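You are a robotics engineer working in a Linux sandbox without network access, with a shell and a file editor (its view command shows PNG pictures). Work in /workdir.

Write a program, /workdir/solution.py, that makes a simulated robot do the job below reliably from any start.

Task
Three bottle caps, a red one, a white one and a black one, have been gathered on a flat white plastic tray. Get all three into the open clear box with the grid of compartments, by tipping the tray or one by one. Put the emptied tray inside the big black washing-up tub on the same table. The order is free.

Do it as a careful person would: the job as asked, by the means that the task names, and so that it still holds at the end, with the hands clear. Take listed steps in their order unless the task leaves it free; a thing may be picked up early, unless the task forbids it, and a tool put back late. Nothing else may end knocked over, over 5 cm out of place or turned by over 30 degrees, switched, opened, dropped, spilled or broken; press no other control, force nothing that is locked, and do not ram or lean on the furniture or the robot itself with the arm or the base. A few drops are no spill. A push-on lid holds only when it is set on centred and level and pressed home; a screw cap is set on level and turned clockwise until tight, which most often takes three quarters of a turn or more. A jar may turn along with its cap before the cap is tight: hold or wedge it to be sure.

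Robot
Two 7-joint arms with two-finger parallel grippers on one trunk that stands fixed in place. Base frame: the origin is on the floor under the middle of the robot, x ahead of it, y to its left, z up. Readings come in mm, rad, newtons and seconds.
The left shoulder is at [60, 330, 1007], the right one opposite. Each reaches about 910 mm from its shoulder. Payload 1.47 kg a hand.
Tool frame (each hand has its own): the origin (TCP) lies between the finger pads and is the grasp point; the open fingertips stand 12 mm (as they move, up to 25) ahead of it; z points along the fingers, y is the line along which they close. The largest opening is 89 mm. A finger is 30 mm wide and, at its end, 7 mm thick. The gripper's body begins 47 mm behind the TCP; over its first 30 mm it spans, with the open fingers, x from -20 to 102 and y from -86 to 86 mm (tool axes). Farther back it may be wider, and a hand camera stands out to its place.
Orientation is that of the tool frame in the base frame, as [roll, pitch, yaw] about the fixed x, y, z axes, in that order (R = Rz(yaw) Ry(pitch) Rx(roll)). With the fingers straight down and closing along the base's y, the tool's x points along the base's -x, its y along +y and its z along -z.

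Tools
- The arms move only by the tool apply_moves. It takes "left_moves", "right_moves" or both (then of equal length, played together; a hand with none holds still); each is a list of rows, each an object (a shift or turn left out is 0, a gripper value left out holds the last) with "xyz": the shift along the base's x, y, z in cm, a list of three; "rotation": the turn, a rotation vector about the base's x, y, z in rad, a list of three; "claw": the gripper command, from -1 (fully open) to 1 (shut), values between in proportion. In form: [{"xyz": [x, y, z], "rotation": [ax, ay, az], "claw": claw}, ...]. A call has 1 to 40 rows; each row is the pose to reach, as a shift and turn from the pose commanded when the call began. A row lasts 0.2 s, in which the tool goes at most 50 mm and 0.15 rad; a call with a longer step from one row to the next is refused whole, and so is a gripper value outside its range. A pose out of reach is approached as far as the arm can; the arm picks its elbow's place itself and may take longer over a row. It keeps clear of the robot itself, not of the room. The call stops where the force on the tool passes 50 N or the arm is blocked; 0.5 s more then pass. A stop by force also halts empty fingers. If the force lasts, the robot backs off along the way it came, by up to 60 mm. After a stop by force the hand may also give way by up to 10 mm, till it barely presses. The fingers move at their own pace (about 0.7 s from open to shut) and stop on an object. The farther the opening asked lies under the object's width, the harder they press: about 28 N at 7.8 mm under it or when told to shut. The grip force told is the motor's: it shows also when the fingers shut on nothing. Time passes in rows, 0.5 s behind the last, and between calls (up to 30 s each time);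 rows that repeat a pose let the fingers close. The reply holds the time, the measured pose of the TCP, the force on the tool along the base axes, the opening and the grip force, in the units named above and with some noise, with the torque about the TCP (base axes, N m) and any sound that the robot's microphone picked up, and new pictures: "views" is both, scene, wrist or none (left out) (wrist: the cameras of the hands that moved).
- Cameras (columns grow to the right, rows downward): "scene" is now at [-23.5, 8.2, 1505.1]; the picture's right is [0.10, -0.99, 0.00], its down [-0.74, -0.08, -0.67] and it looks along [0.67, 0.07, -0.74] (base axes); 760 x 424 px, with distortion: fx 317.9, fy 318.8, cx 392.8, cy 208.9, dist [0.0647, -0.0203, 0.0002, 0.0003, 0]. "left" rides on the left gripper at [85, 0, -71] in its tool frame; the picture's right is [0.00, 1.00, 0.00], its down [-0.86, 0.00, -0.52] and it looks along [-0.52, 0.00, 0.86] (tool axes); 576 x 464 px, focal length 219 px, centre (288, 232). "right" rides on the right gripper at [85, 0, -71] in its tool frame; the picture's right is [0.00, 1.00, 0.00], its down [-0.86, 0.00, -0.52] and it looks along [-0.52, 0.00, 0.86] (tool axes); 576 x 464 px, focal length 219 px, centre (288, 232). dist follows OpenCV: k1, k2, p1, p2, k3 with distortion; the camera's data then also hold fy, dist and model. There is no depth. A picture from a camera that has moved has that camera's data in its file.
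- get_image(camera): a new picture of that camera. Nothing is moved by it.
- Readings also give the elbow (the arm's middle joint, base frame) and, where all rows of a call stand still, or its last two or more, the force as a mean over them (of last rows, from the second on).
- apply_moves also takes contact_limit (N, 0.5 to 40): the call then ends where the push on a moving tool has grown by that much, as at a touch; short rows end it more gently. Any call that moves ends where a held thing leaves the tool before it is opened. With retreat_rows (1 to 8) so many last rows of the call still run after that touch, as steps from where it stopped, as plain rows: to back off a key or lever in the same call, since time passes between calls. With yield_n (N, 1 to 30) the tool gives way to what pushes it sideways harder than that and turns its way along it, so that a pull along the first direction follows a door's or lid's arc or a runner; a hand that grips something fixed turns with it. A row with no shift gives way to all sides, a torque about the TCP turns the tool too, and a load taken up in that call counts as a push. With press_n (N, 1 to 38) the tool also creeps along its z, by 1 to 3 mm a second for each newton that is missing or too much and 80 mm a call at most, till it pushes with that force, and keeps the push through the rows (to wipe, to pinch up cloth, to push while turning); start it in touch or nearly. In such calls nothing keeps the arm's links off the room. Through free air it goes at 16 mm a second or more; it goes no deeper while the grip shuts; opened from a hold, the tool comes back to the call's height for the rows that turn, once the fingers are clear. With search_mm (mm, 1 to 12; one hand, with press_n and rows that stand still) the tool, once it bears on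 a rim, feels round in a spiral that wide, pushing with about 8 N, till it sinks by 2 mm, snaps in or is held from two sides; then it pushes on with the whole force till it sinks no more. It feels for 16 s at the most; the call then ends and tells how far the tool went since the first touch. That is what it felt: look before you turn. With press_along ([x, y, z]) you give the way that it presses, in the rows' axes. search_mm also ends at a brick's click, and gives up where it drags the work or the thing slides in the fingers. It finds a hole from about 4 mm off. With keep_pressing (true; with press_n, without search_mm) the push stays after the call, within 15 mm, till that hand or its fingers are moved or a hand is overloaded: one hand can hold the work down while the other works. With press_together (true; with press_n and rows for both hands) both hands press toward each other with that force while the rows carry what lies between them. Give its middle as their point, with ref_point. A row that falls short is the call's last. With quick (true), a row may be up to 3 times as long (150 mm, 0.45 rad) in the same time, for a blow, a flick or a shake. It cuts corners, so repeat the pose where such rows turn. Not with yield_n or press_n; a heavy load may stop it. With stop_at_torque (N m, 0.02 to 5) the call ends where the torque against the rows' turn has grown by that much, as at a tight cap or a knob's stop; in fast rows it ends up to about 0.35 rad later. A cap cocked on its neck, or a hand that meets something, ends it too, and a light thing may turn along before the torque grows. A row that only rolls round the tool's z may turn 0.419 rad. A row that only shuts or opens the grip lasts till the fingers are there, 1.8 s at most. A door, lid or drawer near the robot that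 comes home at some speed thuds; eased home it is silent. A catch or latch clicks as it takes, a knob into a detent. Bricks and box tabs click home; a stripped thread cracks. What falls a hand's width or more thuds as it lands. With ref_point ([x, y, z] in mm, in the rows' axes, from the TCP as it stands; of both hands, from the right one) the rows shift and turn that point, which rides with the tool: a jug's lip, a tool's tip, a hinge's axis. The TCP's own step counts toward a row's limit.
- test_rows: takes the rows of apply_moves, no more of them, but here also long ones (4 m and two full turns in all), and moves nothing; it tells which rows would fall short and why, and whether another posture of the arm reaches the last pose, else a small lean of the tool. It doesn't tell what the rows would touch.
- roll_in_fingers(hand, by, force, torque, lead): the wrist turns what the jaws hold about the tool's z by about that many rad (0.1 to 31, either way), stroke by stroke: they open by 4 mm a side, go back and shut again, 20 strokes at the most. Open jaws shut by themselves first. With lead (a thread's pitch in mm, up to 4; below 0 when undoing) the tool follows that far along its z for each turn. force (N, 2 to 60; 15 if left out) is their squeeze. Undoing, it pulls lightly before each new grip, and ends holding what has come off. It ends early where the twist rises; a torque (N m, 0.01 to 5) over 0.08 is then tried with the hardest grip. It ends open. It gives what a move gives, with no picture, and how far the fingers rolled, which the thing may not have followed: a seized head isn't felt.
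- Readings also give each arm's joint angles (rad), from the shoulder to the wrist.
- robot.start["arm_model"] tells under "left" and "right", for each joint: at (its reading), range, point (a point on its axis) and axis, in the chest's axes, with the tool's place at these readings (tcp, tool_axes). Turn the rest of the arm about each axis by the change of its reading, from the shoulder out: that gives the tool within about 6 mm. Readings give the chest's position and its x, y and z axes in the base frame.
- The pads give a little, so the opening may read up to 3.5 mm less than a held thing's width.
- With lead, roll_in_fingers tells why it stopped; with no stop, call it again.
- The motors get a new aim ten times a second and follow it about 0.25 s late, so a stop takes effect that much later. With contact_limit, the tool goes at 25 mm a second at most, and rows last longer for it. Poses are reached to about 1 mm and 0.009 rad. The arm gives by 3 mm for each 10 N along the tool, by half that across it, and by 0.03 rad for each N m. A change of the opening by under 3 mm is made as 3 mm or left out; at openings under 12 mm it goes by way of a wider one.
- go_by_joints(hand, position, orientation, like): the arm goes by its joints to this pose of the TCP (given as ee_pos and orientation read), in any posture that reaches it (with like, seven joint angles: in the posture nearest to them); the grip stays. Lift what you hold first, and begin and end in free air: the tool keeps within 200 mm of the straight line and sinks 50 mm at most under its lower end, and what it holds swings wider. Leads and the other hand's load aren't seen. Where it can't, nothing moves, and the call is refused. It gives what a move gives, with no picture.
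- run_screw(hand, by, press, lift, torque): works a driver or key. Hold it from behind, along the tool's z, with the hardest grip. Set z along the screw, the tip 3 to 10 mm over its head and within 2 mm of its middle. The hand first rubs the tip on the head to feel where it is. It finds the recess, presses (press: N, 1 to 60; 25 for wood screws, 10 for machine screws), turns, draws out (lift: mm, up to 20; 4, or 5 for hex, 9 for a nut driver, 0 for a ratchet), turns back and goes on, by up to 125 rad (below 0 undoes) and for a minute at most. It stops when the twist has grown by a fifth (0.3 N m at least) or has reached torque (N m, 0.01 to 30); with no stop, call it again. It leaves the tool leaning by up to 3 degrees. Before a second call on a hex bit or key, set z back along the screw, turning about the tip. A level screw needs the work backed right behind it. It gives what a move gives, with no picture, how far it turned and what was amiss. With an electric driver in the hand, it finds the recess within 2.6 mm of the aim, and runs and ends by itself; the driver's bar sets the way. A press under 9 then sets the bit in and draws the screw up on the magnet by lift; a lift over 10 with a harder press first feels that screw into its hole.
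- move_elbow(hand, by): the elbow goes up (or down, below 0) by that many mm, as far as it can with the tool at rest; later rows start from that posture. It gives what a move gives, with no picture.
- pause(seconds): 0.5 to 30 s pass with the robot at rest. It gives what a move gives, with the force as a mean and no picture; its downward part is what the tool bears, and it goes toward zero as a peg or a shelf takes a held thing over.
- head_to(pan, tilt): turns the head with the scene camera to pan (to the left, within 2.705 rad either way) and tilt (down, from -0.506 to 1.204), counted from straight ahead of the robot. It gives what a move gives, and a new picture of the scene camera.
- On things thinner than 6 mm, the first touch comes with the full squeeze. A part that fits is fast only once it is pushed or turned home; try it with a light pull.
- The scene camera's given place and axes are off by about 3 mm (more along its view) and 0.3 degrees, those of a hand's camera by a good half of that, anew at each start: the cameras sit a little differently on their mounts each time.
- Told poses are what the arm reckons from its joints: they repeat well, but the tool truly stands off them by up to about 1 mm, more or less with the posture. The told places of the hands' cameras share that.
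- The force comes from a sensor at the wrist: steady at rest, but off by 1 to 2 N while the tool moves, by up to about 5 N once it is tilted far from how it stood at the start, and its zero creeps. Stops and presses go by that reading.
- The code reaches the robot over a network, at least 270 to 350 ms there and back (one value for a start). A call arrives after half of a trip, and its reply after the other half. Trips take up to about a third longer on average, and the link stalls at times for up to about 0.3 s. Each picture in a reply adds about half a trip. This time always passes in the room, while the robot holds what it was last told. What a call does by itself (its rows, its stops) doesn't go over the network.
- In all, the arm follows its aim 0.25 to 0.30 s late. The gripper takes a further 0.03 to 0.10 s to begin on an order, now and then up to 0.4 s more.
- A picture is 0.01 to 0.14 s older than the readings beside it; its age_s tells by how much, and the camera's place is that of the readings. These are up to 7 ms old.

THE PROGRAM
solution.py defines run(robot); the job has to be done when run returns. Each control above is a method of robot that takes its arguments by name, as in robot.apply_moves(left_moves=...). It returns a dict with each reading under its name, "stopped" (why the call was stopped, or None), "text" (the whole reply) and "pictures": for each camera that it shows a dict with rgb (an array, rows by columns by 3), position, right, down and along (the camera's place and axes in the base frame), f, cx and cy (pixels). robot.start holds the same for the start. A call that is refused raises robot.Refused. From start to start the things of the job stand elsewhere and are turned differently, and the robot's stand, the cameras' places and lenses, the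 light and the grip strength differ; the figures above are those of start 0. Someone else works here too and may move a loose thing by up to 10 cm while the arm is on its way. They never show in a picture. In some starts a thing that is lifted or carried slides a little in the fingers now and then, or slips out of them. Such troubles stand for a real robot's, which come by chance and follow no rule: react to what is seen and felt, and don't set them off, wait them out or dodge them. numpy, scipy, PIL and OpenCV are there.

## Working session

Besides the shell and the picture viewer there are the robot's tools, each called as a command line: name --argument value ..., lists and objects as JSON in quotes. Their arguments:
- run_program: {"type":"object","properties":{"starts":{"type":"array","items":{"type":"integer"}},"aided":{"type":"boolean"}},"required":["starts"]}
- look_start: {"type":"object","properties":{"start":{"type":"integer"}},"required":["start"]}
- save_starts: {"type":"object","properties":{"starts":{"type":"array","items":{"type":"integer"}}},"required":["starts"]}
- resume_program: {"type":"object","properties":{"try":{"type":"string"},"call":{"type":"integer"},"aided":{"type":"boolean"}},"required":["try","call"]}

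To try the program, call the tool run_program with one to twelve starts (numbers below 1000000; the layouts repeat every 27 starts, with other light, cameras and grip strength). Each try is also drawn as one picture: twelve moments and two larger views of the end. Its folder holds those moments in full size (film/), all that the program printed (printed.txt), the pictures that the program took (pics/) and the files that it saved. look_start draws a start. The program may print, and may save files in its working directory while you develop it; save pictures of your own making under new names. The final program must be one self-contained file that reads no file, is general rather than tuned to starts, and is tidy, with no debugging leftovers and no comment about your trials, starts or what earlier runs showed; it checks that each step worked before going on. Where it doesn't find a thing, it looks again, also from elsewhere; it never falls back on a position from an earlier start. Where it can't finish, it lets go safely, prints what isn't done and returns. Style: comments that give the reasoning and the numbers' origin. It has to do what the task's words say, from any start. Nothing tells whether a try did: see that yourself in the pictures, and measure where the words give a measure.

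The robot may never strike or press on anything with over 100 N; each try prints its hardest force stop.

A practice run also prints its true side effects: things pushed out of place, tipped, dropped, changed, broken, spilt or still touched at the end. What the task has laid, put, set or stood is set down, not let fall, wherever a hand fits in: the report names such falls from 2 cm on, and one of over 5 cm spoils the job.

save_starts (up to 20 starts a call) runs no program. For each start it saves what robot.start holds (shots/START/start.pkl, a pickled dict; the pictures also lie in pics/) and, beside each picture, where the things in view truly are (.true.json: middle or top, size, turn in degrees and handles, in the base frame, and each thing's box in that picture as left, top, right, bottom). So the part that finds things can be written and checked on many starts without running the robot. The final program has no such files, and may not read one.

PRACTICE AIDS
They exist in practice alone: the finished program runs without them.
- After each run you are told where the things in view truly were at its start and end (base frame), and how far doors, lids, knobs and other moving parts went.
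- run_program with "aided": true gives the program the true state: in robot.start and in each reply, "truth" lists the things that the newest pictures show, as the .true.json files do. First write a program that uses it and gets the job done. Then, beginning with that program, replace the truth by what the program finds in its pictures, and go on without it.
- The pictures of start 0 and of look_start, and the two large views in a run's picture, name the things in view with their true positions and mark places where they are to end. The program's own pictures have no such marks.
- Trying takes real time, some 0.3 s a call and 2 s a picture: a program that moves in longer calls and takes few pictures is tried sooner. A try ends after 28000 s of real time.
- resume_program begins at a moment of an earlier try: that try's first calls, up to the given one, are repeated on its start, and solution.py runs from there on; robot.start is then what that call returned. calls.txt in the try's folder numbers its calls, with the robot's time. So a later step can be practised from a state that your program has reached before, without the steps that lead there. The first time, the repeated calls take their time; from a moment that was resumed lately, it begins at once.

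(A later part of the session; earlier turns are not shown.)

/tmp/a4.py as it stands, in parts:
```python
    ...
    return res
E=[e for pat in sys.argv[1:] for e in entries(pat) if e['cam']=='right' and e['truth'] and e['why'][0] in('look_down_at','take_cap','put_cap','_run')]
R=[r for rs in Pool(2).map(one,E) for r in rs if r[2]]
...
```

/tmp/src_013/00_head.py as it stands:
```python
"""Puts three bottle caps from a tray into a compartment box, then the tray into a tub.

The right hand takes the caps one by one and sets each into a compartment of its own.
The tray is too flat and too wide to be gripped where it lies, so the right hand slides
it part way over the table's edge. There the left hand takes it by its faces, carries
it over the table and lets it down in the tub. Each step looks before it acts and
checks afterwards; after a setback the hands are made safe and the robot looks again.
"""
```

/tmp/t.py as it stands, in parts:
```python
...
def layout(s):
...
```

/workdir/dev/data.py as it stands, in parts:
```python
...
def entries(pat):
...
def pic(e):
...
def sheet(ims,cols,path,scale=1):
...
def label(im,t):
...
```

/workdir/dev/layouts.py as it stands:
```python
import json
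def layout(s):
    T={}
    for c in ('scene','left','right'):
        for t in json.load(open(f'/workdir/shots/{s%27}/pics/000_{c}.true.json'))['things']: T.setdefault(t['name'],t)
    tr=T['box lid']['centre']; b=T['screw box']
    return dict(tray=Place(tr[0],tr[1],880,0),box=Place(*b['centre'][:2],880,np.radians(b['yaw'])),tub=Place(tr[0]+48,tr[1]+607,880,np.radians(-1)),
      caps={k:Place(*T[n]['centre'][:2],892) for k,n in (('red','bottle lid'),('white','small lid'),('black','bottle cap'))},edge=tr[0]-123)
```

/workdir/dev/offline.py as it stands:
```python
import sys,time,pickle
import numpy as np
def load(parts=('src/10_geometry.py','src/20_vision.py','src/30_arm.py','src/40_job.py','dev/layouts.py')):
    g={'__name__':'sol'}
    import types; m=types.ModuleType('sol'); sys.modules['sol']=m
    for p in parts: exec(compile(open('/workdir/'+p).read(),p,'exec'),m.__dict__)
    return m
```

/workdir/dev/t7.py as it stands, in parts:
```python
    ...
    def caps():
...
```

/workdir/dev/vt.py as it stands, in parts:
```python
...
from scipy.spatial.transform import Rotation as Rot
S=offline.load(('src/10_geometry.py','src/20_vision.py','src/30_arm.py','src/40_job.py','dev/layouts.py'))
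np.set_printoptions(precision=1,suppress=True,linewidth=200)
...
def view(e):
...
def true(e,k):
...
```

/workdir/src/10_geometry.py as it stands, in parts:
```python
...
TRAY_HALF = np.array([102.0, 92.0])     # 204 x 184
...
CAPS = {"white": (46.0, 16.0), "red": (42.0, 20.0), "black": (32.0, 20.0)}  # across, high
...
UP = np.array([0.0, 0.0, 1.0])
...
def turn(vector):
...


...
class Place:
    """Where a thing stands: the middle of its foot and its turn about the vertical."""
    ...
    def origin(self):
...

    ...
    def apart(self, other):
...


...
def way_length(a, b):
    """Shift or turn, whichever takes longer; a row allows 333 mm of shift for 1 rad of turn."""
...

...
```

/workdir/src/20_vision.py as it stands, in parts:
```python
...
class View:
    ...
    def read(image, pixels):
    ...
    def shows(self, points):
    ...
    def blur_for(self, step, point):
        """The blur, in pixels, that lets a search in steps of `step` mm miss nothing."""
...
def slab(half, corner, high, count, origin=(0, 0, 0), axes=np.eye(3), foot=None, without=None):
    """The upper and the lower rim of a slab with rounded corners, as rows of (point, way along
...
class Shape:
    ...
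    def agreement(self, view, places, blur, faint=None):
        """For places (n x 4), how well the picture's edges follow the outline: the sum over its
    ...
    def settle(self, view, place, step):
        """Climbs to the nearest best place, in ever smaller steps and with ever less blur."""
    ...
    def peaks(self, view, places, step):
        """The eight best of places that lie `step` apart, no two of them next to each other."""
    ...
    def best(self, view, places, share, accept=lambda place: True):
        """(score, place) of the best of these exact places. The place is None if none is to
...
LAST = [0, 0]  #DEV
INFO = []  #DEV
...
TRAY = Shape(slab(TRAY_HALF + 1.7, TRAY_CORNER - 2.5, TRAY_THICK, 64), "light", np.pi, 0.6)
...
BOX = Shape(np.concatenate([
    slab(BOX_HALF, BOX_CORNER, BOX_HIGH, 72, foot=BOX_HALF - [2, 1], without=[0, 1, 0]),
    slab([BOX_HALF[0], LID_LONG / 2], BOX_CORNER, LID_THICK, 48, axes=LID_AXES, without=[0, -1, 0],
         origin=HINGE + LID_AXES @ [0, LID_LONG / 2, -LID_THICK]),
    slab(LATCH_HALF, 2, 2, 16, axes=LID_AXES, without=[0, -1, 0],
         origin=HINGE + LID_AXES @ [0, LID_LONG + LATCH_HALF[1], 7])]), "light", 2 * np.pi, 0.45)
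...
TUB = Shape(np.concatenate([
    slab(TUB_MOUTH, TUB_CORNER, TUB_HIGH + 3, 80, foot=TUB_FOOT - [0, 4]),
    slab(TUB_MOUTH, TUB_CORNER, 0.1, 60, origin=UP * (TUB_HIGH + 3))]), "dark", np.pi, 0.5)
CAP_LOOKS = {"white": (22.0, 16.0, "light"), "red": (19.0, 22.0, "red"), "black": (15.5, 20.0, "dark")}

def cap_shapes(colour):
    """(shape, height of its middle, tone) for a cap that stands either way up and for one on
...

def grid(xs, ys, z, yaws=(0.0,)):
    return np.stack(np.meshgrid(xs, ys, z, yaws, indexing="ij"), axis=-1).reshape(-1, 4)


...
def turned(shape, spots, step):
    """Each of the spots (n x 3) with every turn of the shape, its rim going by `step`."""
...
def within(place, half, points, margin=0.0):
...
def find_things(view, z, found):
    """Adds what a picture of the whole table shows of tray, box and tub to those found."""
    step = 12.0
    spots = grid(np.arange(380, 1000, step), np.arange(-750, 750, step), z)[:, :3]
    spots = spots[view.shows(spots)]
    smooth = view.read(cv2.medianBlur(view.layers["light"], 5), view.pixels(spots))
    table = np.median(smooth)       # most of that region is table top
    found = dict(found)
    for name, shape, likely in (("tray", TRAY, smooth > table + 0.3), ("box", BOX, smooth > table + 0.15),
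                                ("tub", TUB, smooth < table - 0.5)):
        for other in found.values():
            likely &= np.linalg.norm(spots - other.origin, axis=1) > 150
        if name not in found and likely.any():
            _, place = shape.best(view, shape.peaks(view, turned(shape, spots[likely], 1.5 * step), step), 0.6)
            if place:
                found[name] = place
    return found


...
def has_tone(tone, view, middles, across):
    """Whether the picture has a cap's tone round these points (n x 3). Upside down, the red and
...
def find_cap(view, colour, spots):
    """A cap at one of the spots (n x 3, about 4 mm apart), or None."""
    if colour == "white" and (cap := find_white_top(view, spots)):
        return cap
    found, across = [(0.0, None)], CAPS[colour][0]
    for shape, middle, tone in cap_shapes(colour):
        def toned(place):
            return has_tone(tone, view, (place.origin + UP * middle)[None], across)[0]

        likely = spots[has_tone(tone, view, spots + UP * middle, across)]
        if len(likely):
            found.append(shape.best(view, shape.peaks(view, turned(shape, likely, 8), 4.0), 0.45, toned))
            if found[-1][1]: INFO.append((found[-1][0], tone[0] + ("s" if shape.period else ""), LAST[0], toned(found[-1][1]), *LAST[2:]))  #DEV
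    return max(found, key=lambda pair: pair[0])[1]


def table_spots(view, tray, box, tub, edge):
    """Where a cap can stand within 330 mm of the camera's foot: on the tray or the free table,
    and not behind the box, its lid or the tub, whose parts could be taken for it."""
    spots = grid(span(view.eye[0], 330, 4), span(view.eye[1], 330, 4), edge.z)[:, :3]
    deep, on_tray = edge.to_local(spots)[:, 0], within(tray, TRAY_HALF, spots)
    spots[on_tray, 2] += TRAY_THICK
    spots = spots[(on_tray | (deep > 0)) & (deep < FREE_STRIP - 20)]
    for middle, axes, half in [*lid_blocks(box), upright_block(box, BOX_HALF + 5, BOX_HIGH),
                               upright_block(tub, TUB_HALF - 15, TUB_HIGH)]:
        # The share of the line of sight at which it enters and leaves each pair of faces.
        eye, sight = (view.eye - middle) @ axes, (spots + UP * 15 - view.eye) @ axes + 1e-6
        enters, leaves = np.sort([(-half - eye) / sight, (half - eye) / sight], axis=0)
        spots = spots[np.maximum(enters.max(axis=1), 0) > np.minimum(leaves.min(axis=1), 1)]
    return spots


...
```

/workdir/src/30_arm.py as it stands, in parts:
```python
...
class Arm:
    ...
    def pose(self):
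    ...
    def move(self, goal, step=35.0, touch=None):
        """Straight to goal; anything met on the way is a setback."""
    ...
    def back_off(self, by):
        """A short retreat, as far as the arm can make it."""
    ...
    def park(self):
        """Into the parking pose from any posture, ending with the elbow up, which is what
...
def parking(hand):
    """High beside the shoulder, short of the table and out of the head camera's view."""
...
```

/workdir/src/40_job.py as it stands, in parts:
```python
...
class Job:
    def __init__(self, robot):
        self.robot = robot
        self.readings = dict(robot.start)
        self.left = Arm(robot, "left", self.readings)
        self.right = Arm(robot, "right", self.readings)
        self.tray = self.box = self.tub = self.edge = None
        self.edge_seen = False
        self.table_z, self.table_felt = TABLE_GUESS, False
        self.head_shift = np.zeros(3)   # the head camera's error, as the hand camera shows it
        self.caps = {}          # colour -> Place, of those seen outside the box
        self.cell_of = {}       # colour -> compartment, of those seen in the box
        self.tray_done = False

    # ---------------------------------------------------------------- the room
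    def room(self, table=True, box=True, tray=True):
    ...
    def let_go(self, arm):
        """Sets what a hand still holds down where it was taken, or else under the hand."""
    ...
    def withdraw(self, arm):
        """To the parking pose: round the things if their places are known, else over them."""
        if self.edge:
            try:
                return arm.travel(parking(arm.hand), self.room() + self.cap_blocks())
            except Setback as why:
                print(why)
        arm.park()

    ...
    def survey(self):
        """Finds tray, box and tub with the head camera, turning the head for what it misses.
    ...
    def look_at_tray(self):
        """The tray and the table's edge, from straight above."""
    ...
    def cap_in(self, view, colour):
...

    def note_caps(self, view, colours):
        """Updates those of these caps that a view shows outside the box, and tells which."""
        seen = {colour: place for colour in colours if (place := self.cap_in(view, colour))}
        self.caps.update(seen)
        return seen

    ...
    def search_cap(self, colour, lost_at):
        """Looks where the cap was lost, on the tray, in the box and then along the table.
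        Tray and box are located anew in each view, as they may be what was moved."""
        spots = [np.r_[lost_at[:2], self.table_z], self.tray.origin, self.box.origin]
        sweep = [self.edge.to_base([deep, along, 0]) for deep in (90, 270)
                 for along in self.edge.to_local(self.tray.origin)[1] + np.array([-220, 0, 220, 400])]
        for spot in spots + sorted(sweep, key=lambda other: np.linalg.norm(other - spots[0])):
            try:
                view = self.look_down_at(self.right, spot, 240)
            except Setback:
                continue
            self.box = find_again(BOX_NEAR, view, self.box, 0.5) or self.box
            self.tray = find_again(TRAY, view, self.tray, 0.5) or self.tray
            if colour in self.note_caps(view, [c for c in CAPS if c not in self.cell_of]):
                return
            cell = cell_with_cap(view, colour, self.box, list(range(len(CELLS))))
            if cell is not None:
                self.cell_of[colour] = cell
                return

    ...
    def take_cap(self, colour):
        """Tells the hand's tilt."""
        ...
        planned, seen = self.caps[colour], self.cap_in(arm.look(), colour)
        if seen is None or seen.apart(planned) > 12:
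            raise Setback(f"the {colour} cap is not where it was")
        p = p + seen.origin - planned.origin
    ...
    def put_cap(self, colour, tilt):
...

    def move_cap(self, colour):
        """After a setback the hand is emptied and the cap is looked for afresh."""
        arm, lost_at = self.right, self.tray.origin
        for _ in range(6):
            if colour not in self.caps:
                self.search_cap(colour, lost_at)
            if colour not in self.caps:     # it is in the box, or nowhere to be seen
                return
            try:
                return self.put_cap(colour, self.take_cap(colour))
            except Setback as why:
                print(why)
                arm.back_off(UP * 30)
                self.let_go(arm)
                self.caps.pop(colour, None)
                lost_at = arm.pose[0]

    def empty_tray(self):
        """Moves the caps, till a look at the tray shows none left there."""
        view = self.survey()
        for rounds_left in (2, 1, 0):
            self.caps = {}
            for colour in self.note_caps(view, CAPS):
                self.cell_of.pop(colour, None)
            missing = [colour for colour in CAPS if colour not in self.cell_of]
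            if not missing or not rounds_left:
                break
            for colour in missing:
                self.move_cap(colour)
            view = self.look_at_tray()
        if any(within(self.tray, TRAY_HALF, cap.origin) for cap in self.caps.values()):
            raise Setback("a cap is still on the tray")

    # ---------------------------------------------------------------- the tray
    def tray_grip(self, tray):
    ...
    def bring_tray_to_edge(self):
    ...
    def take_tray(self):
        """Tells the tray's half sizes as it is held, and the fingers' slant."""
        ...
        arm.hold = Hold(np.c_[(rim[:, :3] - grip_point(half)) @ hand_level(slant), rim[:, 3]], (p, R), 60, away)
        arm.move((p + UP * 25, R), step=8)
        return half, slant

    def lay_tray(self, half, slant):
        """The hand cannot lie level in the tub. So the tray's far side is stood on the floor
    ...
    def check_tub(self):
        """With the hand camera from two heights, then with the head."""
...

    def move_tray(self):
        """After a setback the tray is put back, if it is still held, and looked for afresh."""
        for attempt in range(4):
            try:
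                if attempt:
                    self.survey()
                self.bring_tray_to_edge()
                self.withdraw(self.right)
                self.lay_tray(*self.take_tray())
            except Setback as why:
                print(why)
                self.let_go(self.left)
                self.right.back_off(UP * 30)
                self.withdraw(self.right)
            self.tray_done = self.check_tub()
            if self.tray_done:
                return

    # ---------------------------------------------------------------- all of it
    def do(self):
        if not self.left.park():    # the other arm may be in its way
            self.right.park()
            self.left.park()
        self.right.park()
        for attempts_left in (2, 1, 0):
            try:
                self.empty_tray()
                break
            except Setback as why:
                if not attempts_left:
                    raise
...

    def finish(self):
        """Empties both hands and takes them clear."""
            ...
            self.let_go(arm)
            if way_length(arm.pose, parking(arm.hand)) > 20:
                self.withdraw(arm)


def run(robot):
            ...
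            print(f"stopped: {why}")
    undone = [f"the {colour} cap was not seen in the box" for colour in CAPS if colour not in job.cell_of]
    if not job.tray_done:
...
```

```bash
cd /workdir; python3 - <<'E'
p='src/20_vision.py'; s=open(p).read()
a=s.index("CAP_LOOKS = "); b=s.index("def grid(")
s=s[:a]+'''

def cap_looks(radius, high, layer, tone):
    """A cap that stands, and one on its side; each as (shape, height of its middle, tone)."""
    on_side = slab([radius] * 2, radius, high, 32, [0, high / 2, radius + 1], turn([np.pi / 2, 0, 0]))
    return [(Shape(slab([radius] * 2, radius, high, 32), layer, 0, 0.75), 0.75 * high, tone),
            (Shape(on_side, layer, np.pi, 0.8), radius, tone)]


# A cap that has fallen may lie any way up. The red one is wider at its mouth than at its top;
# on a light ground, the white one shows best by the dark disc of its mouth.
MOUTH = [20.0] * 2, 20.0, 0.1, 32
CAP_LOOKS = {
    "black": cap_looks(15.5, 20.0, "dark", "black"),
    "red": cap_looks(19.0, 22.0, "red", "red") + [
        (Shape(slab([21.0] * 2, 21.0, 20.0, 32, foot=np.full(2, 19.0)), "red", 0, 0.68), 20.0, "red")],
    "white": cap_looks(22.0, 16.0, "light", "white") + [
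        (Shape(slab(*MOUTH, UP * 16), "dark", 0, 0.75), 16.0, "liner"),
        (Shape(slab(*MOUTH, UP * 23, turn([np.pi / 2, 0, 0])), "dark", np.pi, 0.8), 23.0, "liner")]}


'''+s[b:]
s=s.replace("in cap_shapes(colour):","in CAP_LOOKS[colour]:")
open(p,'w').write(s)
E
sed -i "s/'put_cap','_run')/'put_cap','_run_module_as_main')/" /tmp/a4.py
time python3 /tmp/a4.py '011_*' '012_*' '014_*' '015_*'
```

```text
black cell ok b 4 [0.96 0.98] [-0.04 0.04] [-2.03 -0.97] [-0.72 -0.23] [-3.18 -1.72] 
black cell ok bs 4 [0.84 0.92] [0.00 0.13] [-1.56 -0.63] [-1.24 -0.14] [-2.19 -1.36] 
black table0 false? b 2 [0.92 0.95] [0.08 0.10] [-0.63 -0.58] [-0.54 -0.39] [-1.52 -1.50] [(56, 121), (56, 124)]
black table0 miss  1  [(54, 125)]
black table0 ok b 10 [0.79 0.96] [0.04 0.09] [-0.92 -0.34] [-0.85 -0.24] [-1.85 -1.44] 
black tray0 false bs 3 [0.88 0.99] [0.02 0.06] [-1.70 -0.67] [-1.48 -0.53] [-1.96 -1.06] [(1, 10), (54, 11), (54, 80)]
black tray0 false? b 3 [0.82 0.87] [0.15 0.17] [-0.63 -0.27] [-0.57 -0.22] [-1.68 -1.19] [(59, 102), (59, 105), (59, 122)]
black tray0 miss  1  [(54, 43)]
black tray0 ok b 102 [0.96 1.00] [-0.08 0.15] [-1.98 -0.69] [-1.52 -0.59] [-3.60 -1.15] 
black tray0 ok bs 3 [0.86 0.91] [-0.01 -0.01] [-1.67 -0.37] [-0.79 -0.34] [-1.81 -1.05] 
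black tray180 ok b 25 [0.96 1.00] [0.01 0.17] [-2.98 -2.35] [-1.64 -0.60] [-3.20 -2.53] 
red cell miss  1  [(14, 72)]
red cell ok r 13 [0.96 0.99] [0.79 1.18] [-0.95 -0.47] [-0.84 -0.41] [-1.38 -0.69] 
red table180 false rs 1 [0.84 0.84] [0.81 0.81] [-0.15 -0.15] [-0.02 -0.02] [-0.83 -0.83] [(54, 127)]
red table180 miss  6  [(54, 84), (54, 106), (56, 84), (56, 103), (56, 107), (56, 109)]
red table180 ok r 12 [0.71 0.92] [0.43 0.54] [-0.01 0.44] [0.10 0.51] [-0.79 -0.66] 
red tray0 miss  6  [(54, 11), (54, 35), (54, 65), (57, 91), (81, 65), (81, 91)]
red tray0 ok r 94 [0.86 0.99] [0.52 1.57] [-1.25 0.78] [-0.83 0.94] [-1.45 -0.59] 
red tray90 false? r 9 [0.81 0.92] [0.40 0.56] [-0.40 0.48] [0.25 0.53] [-1.26 -0.70] [(59, 57), (59, 60), (59, 80), (59, 83), (59, 87), (59, 102), (59, 109), (59, 122)]
red tray90 false? rs 1 [0.86 0.86] [0.46 0.46] [2.41 2.41] [2.55 2.55] [-1.28 -1.28] [(59, 66)]
white cell miss  2  [(1, 59), (4, 81)]
white cell ok top 20 [0.87 1.00] [0.00 0.00] [0.00 0.00] [0.00 0.00] [0.00 0.00] 
white table0 false ls 3 [0.80 0.88] [0.04 0.23] [-0.79 -0.12] [-0.08 0.10] [-1.02 -0.99] [(22, 60), (26, 80), (4, 67)]
white table0 ok top 6 [0.98 1.00] [0.00 0.00] [0.00 0.00] [0.00 0.00] [0.00 0.00] 
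white table180 false ls 1 [0.87 0.87] [0.14 0.14] [-0.20 -0.20] [0.16 0.16] [-0.96 -0.96] [(56, 100)]
white table180 false? w 2 [0.90 0.91] [0.09 0.10] [0.53 0.59] [0.68 0.74] [-0.37 -0.31] [(56, 121), (56, 124)]
white table180 miss  2  [(56, 103), (56, 107)]
white table180 ok top 4 [0.85 0.90] [0.00 0.00] [0.00 0.00] [0.00 0.00] [0.00 0.00] 
white table180 ok w 8 [0.89 0.99] [0.10 0.11] [-0.25 2.15] [0.50 2.59] [-0.99 -0.33] 
white table180 ok ws 1 [0.86 0.86] [0.09 0.09] [1.32 1.32] [1.33 1.33] [-0.19 -0.19] 
white table90 false ls 1 [0.94 0.94] [0.11 0.11] [-0.70 -0.70] [0.03 0.03] [-0.91 -0.91] [(54, 33)]
white table90 false top 1 [0.81 0.81] [0.00 0.00] [0.00 0.00] [0.00 0.00] [0.00 0.00] [(54, 35)]
white table90 miss  2  [(54, 26), (54, 29)]
white tray0 false w 1 [0.75 0.75] [0.07 0.07] [1.09 1.09] [1.15 1.15] [0.09 0.09] [(57, 75)]
white tray0 false? top 4 [0.82 0.88] [0.00 0.00] [0.00 0.00] [0.00 0.00] [0.00 0.00] [(59, 83), (59, 102), (59, 105), (59, 125)]
white tray0 false? w 3 [0.97 0.97] [0.17 0.17] [-0.17 0.48] [0.39 0.63] [-0.99 -0.38] [(59, 80), (59, 87), (59, 122)]
white tray0 miss  3  [(59, 33), (81, 28), (81, 93)]
white tray0 ok top 77 [0.82 1.00] [0.00 0.00] [0.00 0.00] [0.00 0.00] [0.00 0.00] 
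white tray180 false ls 1 [0.92 0.92] [0.13 0.13] [-0.19 -0.19] [-0.07 -0.07] [-0.87 -0.87] [(56, 65)]
white tray180 miss  3  [(56, 53), (56, 74), (56, 86)]
white tray180 ok l 8 [0.82 0.95] [0.10 0.11] [-0.67 -0.42] [-0.16 0.04] [-0.88 -0.49] 
white tray180 ok top 2 [0.83 0.91] [0.00 0.00] [0.00 0.00] [0.00 0.00] [0.00 0.00] 
white tray90 false? w 2 [0.98 0.98] [0.15 0.17] [0.53 0.59] [0.71 0.80] [-0.41 -0.34] [(57, 106), (57, 109)]
real	2m30.475s
user	4m19.549s
sys	0m35.636s
```

```bash
cd /workdir; python3 - <<'E'
p='src/20_vision.py'; s=open(p).read()
s=s.replace("MOUTH = [20.0] * 2, 20.0, 0.1, 32\n","")
a=s.index("def cap_looks("); b=s.index("def grid(")
s=s[:a]+'''def standing(radius, high, layer, least=0.75, foot=None, lifted=0.0):
    return Shape(slab([radius] * 2, radius, high, 32, UP * lifted, foot=np.full(2, foot or radius)), layer, 0, least)


def on_side(radius, high, layer):
    return Shape(slab([radius] * 2, radius, high, 32, [0, high / 2, radius + 1], turn([np.pi / 2, 0, 0])),
                 layer, np.pi, 0.8)


# How a cap can look, the likeliest first, as (shape, height of its middle, tone): one that has
# fallen may lie any way up. The red one is wider at its mouth than at its top. Upside down
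# on a light ground, the white one shows best by the dark disc of its mouth.
CAP_LOOKS = {
    "black": [(standing(15.5, 20, "dark"), 15, "black"), (on_side(15.5, 20, "dark"), 16, "black")],
    "red": [(standing(19, 22, "red"), 16, "red"), (standing(21, 20, "red", 0.68, foot=19), 20, "red"),
            (on_side(19, 22, "red"), 20, "red")],
    "white": [(standing(22, 16, "light", 0.8), 12, "white"), (standing(20, 0.1, "dark", lifted=16), 16, "liner"),
              (on_side(22, 16, "light"), 23, "white")]}


'''+s[b:]
a=s.index("    found, across = [(0.0, None)]"); b=s.index("def table_spots(")
s=s[:a]+'''    across = CAPS[colour][0]
    for shape, middle, tone in CAP_LOOKS[colour]:
        def toned(place):
            return has_tone(tone, view, (place.origin + UP * middle)[None], across)[0]

        likely = spots[has_tone(tone, view, spots + UP * middle, across)]
        if len(likely):
            _, cap = shape.best(view, shape.peaks(view, turned(shape, likely, 8), 4.0), 0.45, toned)
            if cap:
                INFO.append((0, tone[0] + ("s" if shape.period else ""), LAST[0], toned(cap), *LAST[2:]))  #DEV
                return cap
    return None


'''+s[b:]
open(p,'w').write(s)
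E
cat > /tmp/a5.py <<'E'
import sys; sys.path.insert(0,'/workdir/dev')
from vt import *
want=eval(sys.argv[1])
E={(e['start'],e['n']):e for pat in sys.argv[2:] for e in entries(pat) if e['cam']!='left'}
ims=[]
for k in want:
    e=E[k]; v=view(e); im=pic(e)['rgb'].copy(); im[v.open<.5,2]=200
    ims.append(label(im,str(k)))
sheet(ims,4,'/tmp/o.png',.75)
E
python3 /tmp/a5.py '[(59,33),(81,28),(81,93),(57,75),(54,65),(57,91),(81,65),(81,91),(14,72),(1,59),(4,81),(56,53)]' '011_*' '014_*' '015_*'
```

```text
(no output)
```

View /tmp/o.png

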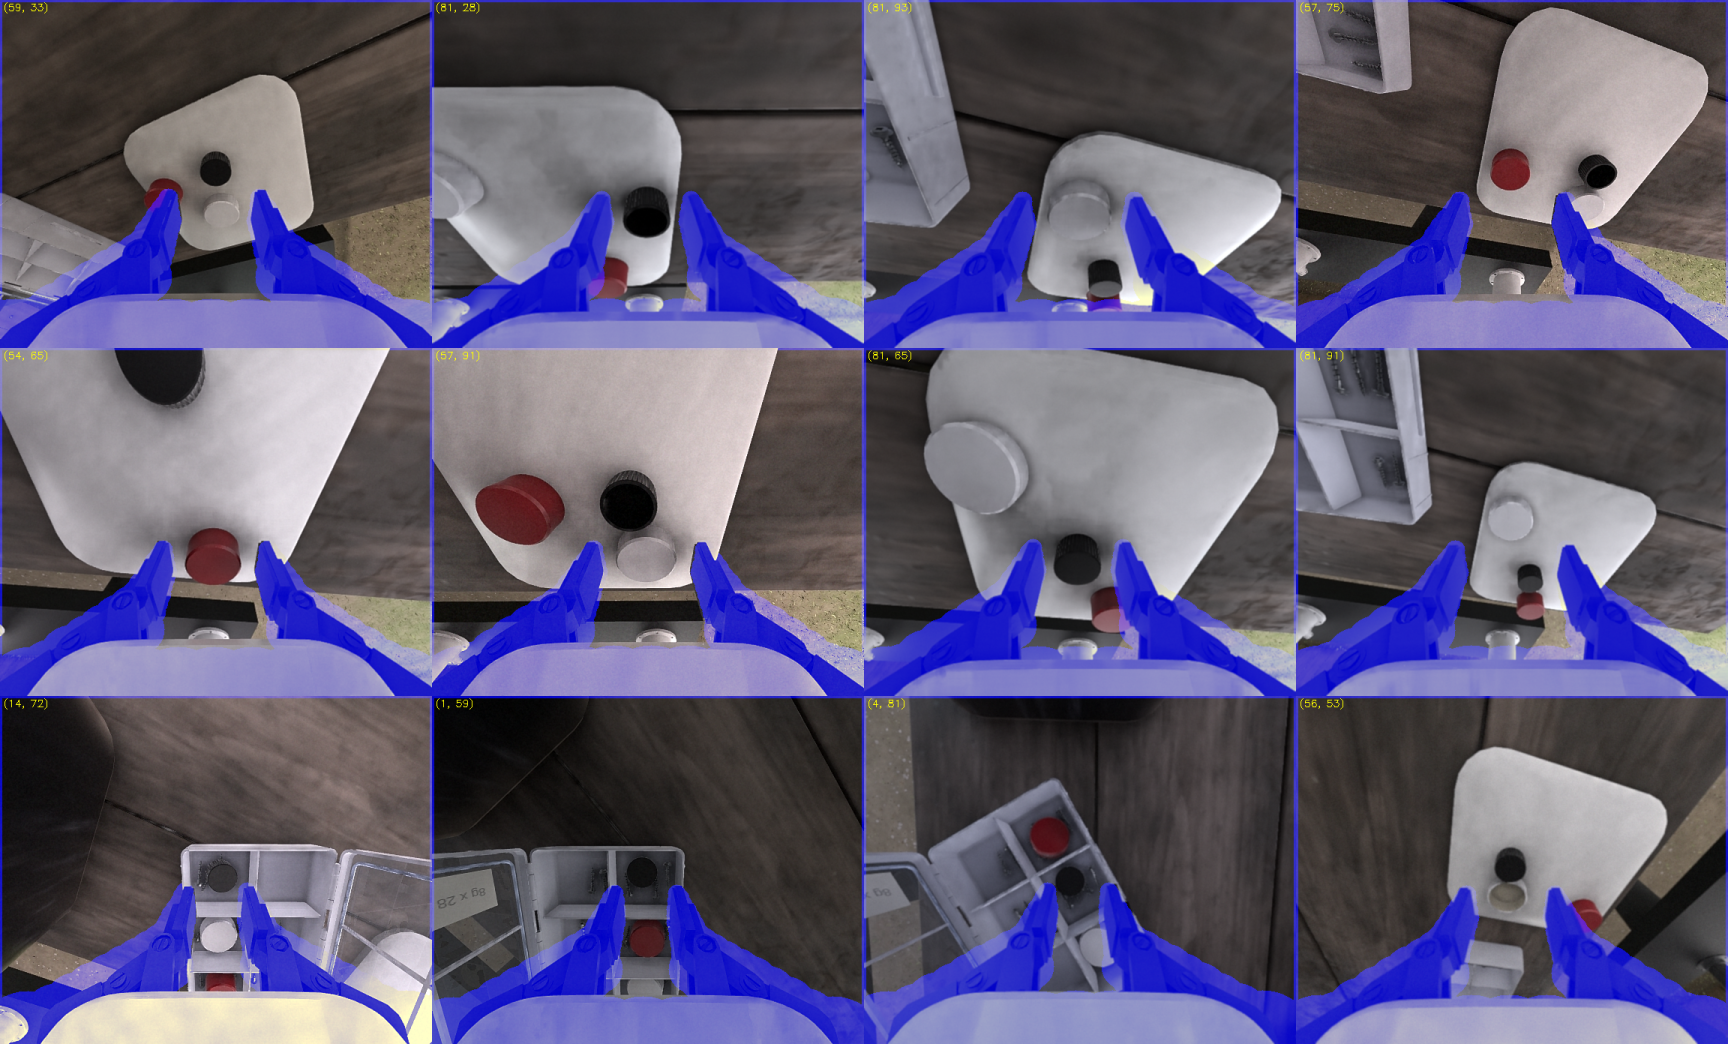

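```bash
cd /workdir; cat > /tmp/a6.py <<'E'
import sys; sys.path.insert(0,'/workdir/dev')
from vt import *
E=[e for pat in('011_*','014_*','015_*') for e in entries(pat) if e['cam']=='right' and 'bottle lid' in e['fresh'] and e['truth']['bottle lid'].get('tilt',0)<5 and e['truth']['bottle lid']['foot_top_z'][0]>890 and e['rd']['right_grasp_force']<5]
V=((19,19,22),(19,21,20),(19.5,20.5,20),(20,20,20),(19,20,21),(20,21,20),(18.5,21,21),(19,21,22))
R=[];D=[]
for e in E:
    v=view(e); b=true(e,'red')
    if not v.shows(b.origin+[[0,0,20],[0,20,10],[0,-20,10],[20,0,10],[-20,0,10]]).all(): continue
    out=[];d=[]
    for r,f,h in V:
        sh=S.standing(r,h,'red',foot=f)
        p=sh.settle(v,np.r_[b.origin,0],2.); a=sh.agreement(v,p[None],v.blur_for(2.5,p[:3]))
        out.append(a[0][0]/max(a[1][0],1)); d.append(np.linalg.norm(p[:2]-b.origin[:2]))
    R.append(out);D.append(d)
R=np.array(R);D=np.array(D)
for k,vv in enumerate(V): print(vv,len(R),'%.2f %.2f %.2f'%tuple(np.percentile(R[:,k],[0,5,50])),'%.1f %.1f'%tuple(np.percentile(D[:,k],[50,95])))
E
python3 /tmp/a6.py
```

```text
(19, 19, 22) 77 0.27 0.64 0.98 2.5 6.0
(19, 21, 20) 77 0.32 0.74 0.96 2.2 4.9
(19.5, 20.5, 20) 77 0.32 0.74 0.97 2.5 5.4
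(20, 20, 20) 77 0.32 0.71 0.97 2.1 5.7
(19, 20, 21) 77 0.33 0.70 0.97 2.5 5.5
(20, 21, 20) 77 0.29 0.57 0.94 2.1 6.0
(18.5, 21, 21) 77 0.30 0.65 0.96 2.5 4.8
(19, 21, 22) 77 0.26 0.47 0.93 2.2 5.9
```

```bash
cd /workdir; python3 - <<'E'
p='src/20_vision.py'; s=open(p).read()
s=s.replace('''"red": [(standing(19, 22, "red"), 16, "red"), (standing(21, 20, "red", 0.68, foot=19), 20, "red"),
            (on_side(19, 22, "red"), 20, "red")],''','''"red": [(standing(19.5, 20, "red", foot=20.5), 15, "red"), (standing(21, 20, "red", 0.68, foot=19), 20, "red"),
            (on_side(20, 20, "red"), 21, "red")],''')
open(p,'w').write(s)

p='src/40_job.py'; s=open(p).read()
s=s.replace('''        self.tray_done = False

''','''        self.unseen_at = None   # where a cap last failed to show from close above
        self.tray_done = False

''',1)
s=s.replace('''        if seen is None or seen.apart(planned) > 12:
            raise Setback''','''        if seen is None and self.unseen_at and planned.apart(self.unseen_at) < 8:
            seen = planned      # found there again since, so it only shows badly from here
        self.unseen_at = None if seen else planned
        if seen is None or seen.apart(planned) > 12:
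            raise Setback''')
a=s.index("    def move_cap("); b=s.index("    # ---------------------------------------------------------------- the tray")
s=s[:a]+'''    def move_cap(self, colour):
        """After a setback the hand is emptied and the cap is looked for afresh."""
        arm, lost_at = self.right, self.tray.origin
        for _ in range(4):
            if colour not in self.caps:
                self.search_cap(colour, lost_at)
            if colour not in self.caps:     # it is in the box, or nowhere to be seen
                return
            try:
                return self.put_cap(colour, self.take_cap(colour))
            except Setback as why:
                print(why)
                arm.back_off(UP * 30)
                self.let_go(arm)
                self.caps.pop(colour, None)
                lost_at = arm.pose[0]

    def move_caps(self):
        """In up to three rounds: a cap that others hem in may be free once they are gone."""
        for _ in range(3):
            try:
                self.caps = {}
                self.note_caps(self.survey())
                for colour in self.caps_to_do():
                    self.move_cap(colour)
            except Setback as why:
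                print(why)
            if not self.caps_to_do():
                return
            self.withdraw(self.right)

'''+s[b:]
s=s.replace('''    def note_caps(self, view, colours):
        """Updates those of these caps that a view shows outside the box, and tells which."""
        seen = {colour: place for colour in colours if (place := self.cap_in(view, colour))}
''','''    def caps_to_do(self):
        return [colour for colour in CAPS if colour not in self.cell_of]

    def note_caps(self, view):
        """Updates the caps that a view shows outside the box, and tells which these are."""
        seen = {colour: place for colour in self.caps_to_do() if (place := self.cap_in(view, colour))}
''')
s=s.replace("if colour in self.note_caps(view, [c for c in CAPS if c not in self.cell_of]):","if colour in self.note_caps(view):")
a=s.index("    def move_tray("); b=s.index("    def finish(")
s=s[:a]+'''    def move_tray(self):
        """After a setback the tray is put back, if it is still held, and looked for afresh."""
        for attempt in range(5):
            try:
                view = self.survey() if attempt or self.caps_to_do() else self.look_at_tray()
                if any(within(self.tray, TRAY_HALF, cap.origin) for cap in self.note_caps(view).values()):
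                    return print("a cap is still on the tray and would fall off it")
                self.bring_tray_to_edge()
                self.withdraw(self.right)
                self.lay_tray(*self.take_tray())
            except Setback as why:
                print(why)
                self.let_go(self.left)
                self.right.back_off(UP * 30)
                self.withdraw(self.right)
            self.tray_done = self.tray_lifted and self.check_tub()
            if self.tray_done:
                return
            self.withdraw(self.left)

    # ---------------------------------------------------------------- all of it
    def do(self):
        if not self.left.park():    # the other arm may be in its way
            self.right.park()
            self.left.park()
        self.right.park()
        self.move_caps()
        self.move_tray()

'''+s[b:]
s=s.replace("        self.tray_done = False\n","        self.tray_lifted = self.tray_done = False\n",1)
s=s.replace('''        arm.move((p + UP * 25, R), step=8)
        return half, slant''','''        self.tray_lifted = True
        arm.move((p + UP * 25, R), step=8)
        return half, slant''')
s=s.replace('''    undone = [f"the {colour} cap was not seen in the box" for colour in CAPS if colour not in job.cell_of]''','''    undone = [f"the {colour} cap was not seen in the box" for colour in job.caps_to_do()]''')
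s=s.replace('''        """To the parking pose: round the things if their places are known, else over them."""
        if self.edge:''','''        """To the parking pose: round the things if their places are known, else over them."""
        if way_length(arm.pose, parking(arm.hand)) < 20:
            return
        if self.edge:''')
s=s.replace('''            if way_length(arm.pose, parking(arm.hand)) > 20:
                self.withdraw(arm)
''','''            self.withdraw(arm)
''')
open(p,'w').write(s)
E
cat > /tmp/a7.py <<'E'
import sys; sys.path.insert(0,'/workdir/dev')
from vt import *
from multiprocessing import Pool
def one(e):
    v=view(e); L=S.layout(e['start']); rec=[]
    old=S.Shape.best
    def best(self,view,places,share,accept=None):
        places=list(places); k={id(S.TRAY):'tray',id(S.BOX):'box',id(S.TUB):'tub'}[id(self)]
        t=f=0
        for p in places:
            (fit,),(sh,),(c,)=self.agreement(view,p[None],view.blur_for(2.5,p[:3]))
            if sh<share*c: continue
            if S.Place(*p).apart(L[k])<25: t=max(t,fit/sh)
            elif S.Place(*p).apart(L[k])>120: f=max(f,fit/sh)
        rec.append(f"{k} {t:.2f}/{f:.2f}")
        return old(self,view,places,share)
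    S.Shape.best=best; S.find_things(v,880.,{}); S.Shape.best=old
    return e['start'],rec
seen=set(); E=[]
for e in entries('01[1-5]_*'):
    if e['why'][0]=='survey' and e['run'] not in seen: seen.add(e['run']); E.append(e)
for s,r in Pool(2).map(one,E): print(s,*r,end=' | ')
E
python3 /tmp/a7.py
```

```text
1 tray 0.99/0.51 box 0.79/0.43 tub 0.79/0.55 | 11 tray 0.96/0.64 box 0.60/0.43 tub 0.90/0.58 | 14 tray 0.93/0.64 box 0.83/0.44 tub 0.93/0.50 | 2 tray 0.94/0.66 box 0.87/0.51 tub 0.89/0.39 | 22 tray 0.98/0.56 box 0.85/0.44 tub 0.89/0.00 | 26 tray 0.99/0.60 box 0.86/0.44 tub 0.93/0.00 | 4 tray 0.97/0.60 box 0.73/0.54 tub 0.80/0.00 | 7 tray 0.88/0.63 box 0.78/0.39 tub 0.87/0.00 | 27 tray 0.98/0.63 box 0.84/0.53 tub 0.88/0.00 | 30 tray 0.99/0.72 box 0.85/0.64 tub 0.87/0.00 | 32 tray 0.99/0.60 box 0.80/0.46 tub 0.86/0.56 | 33 tray 0.98/0.74 box 0.88/0.41 tub 0.93/0.50 | 35 tray 0.98/0.62 box 0.93/0.00 tub 0.82/0.51 | 36 tray 0.98/0.58 box 0.79/0.46 tub 0.83/0.00 | 37 tray 0.89/0.68 box 0.88/0.53 tub 0.90/0.54 | 39 tray 0.99/0.67 box 0.87/0.50 tub 0.92/0.00 | 40 tray 0.98/0.46 box 0.81/0.49 tub 0.92/0.00 | 42 tray 0.92/0.45 box 0.82/0.47 tub 0.91/0.53 | 43 tray 0.98/0.65 box 0.92/0.45 tub 0.91/0.00 | 44 tray 0.98/0.68 box 0.80/0.63 tub 0.91/0.00 | 100 tray 0.94/0.61 box 0.82/0.57 tub 0.91/0.00 | 101 tray 0.97/0.54 box 0.63/0.41 tub 0.87/0.00 | 102 tray 0.99/0.60 box 0.88/0.00 tub 0.83/0.00 | 103 tray 0.98/0.52 box 0.85/0.47 tub 0.87/0.00 | 54 tray 0.99/0.70 box 0.82/0.48 tub 0.91/0.00 | 56 tray 0.94/0.72 box 0.90/0.52 tub 0.84/0.00 | 59 tray 0.99/0.50 box 0.80/0.42 tub 0.87/0.44 | 57 tray 0.98/0.71 box 0.88/0.59 tub 0.83/0.00 | 81 tray 0.99/0.64 box 0.81/0.49 tub 0.88/0.49 | 
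```

```bash
cd /workdir; python3 - <<'E'
p='src/20_vision.py'; s=open(p).read()
s=s.replace('''    for name, shape, likely in (("tray", TRAY, smooth > table + 0.3), ("box", BOX, smooth > table + 0.15),
                                ("tub", TUB, smooth < table - 0.5)):
''','''    # Among all the clutter on the table, chance agrees with the tray by up to 0.75, the tub by 0.6.
    for name, shape, likely in (("tray", replace(TRAY, least=0.78), smooth > table + 0.3),
                                ("box", BOX, smooth > table + 0.15),
                                ("tub", replace(TUB, least=0.65), smooth < table - 0.5)):
''')
open(p,'w').write(s)
E
cat > build.sh <<'E'
#!/bin/bash
# build.sh spy|final
cd /workdir
cat src/00_head.py src/10_geometry.py src/20_vision.py src/30_arm.py src/40_job.py | grep -v '#DEV$' > solution.py
[ "$1" = spy ] && cat dev/spy.py >> solution.py
python3 -m py_compile solution.py && wc -l solution.py
E
./build.sh spy; python3 -m pyflakes solution.py 2>&1 | head
```

```text
1526 solution.py
python3.13: No module named pyflakes
```

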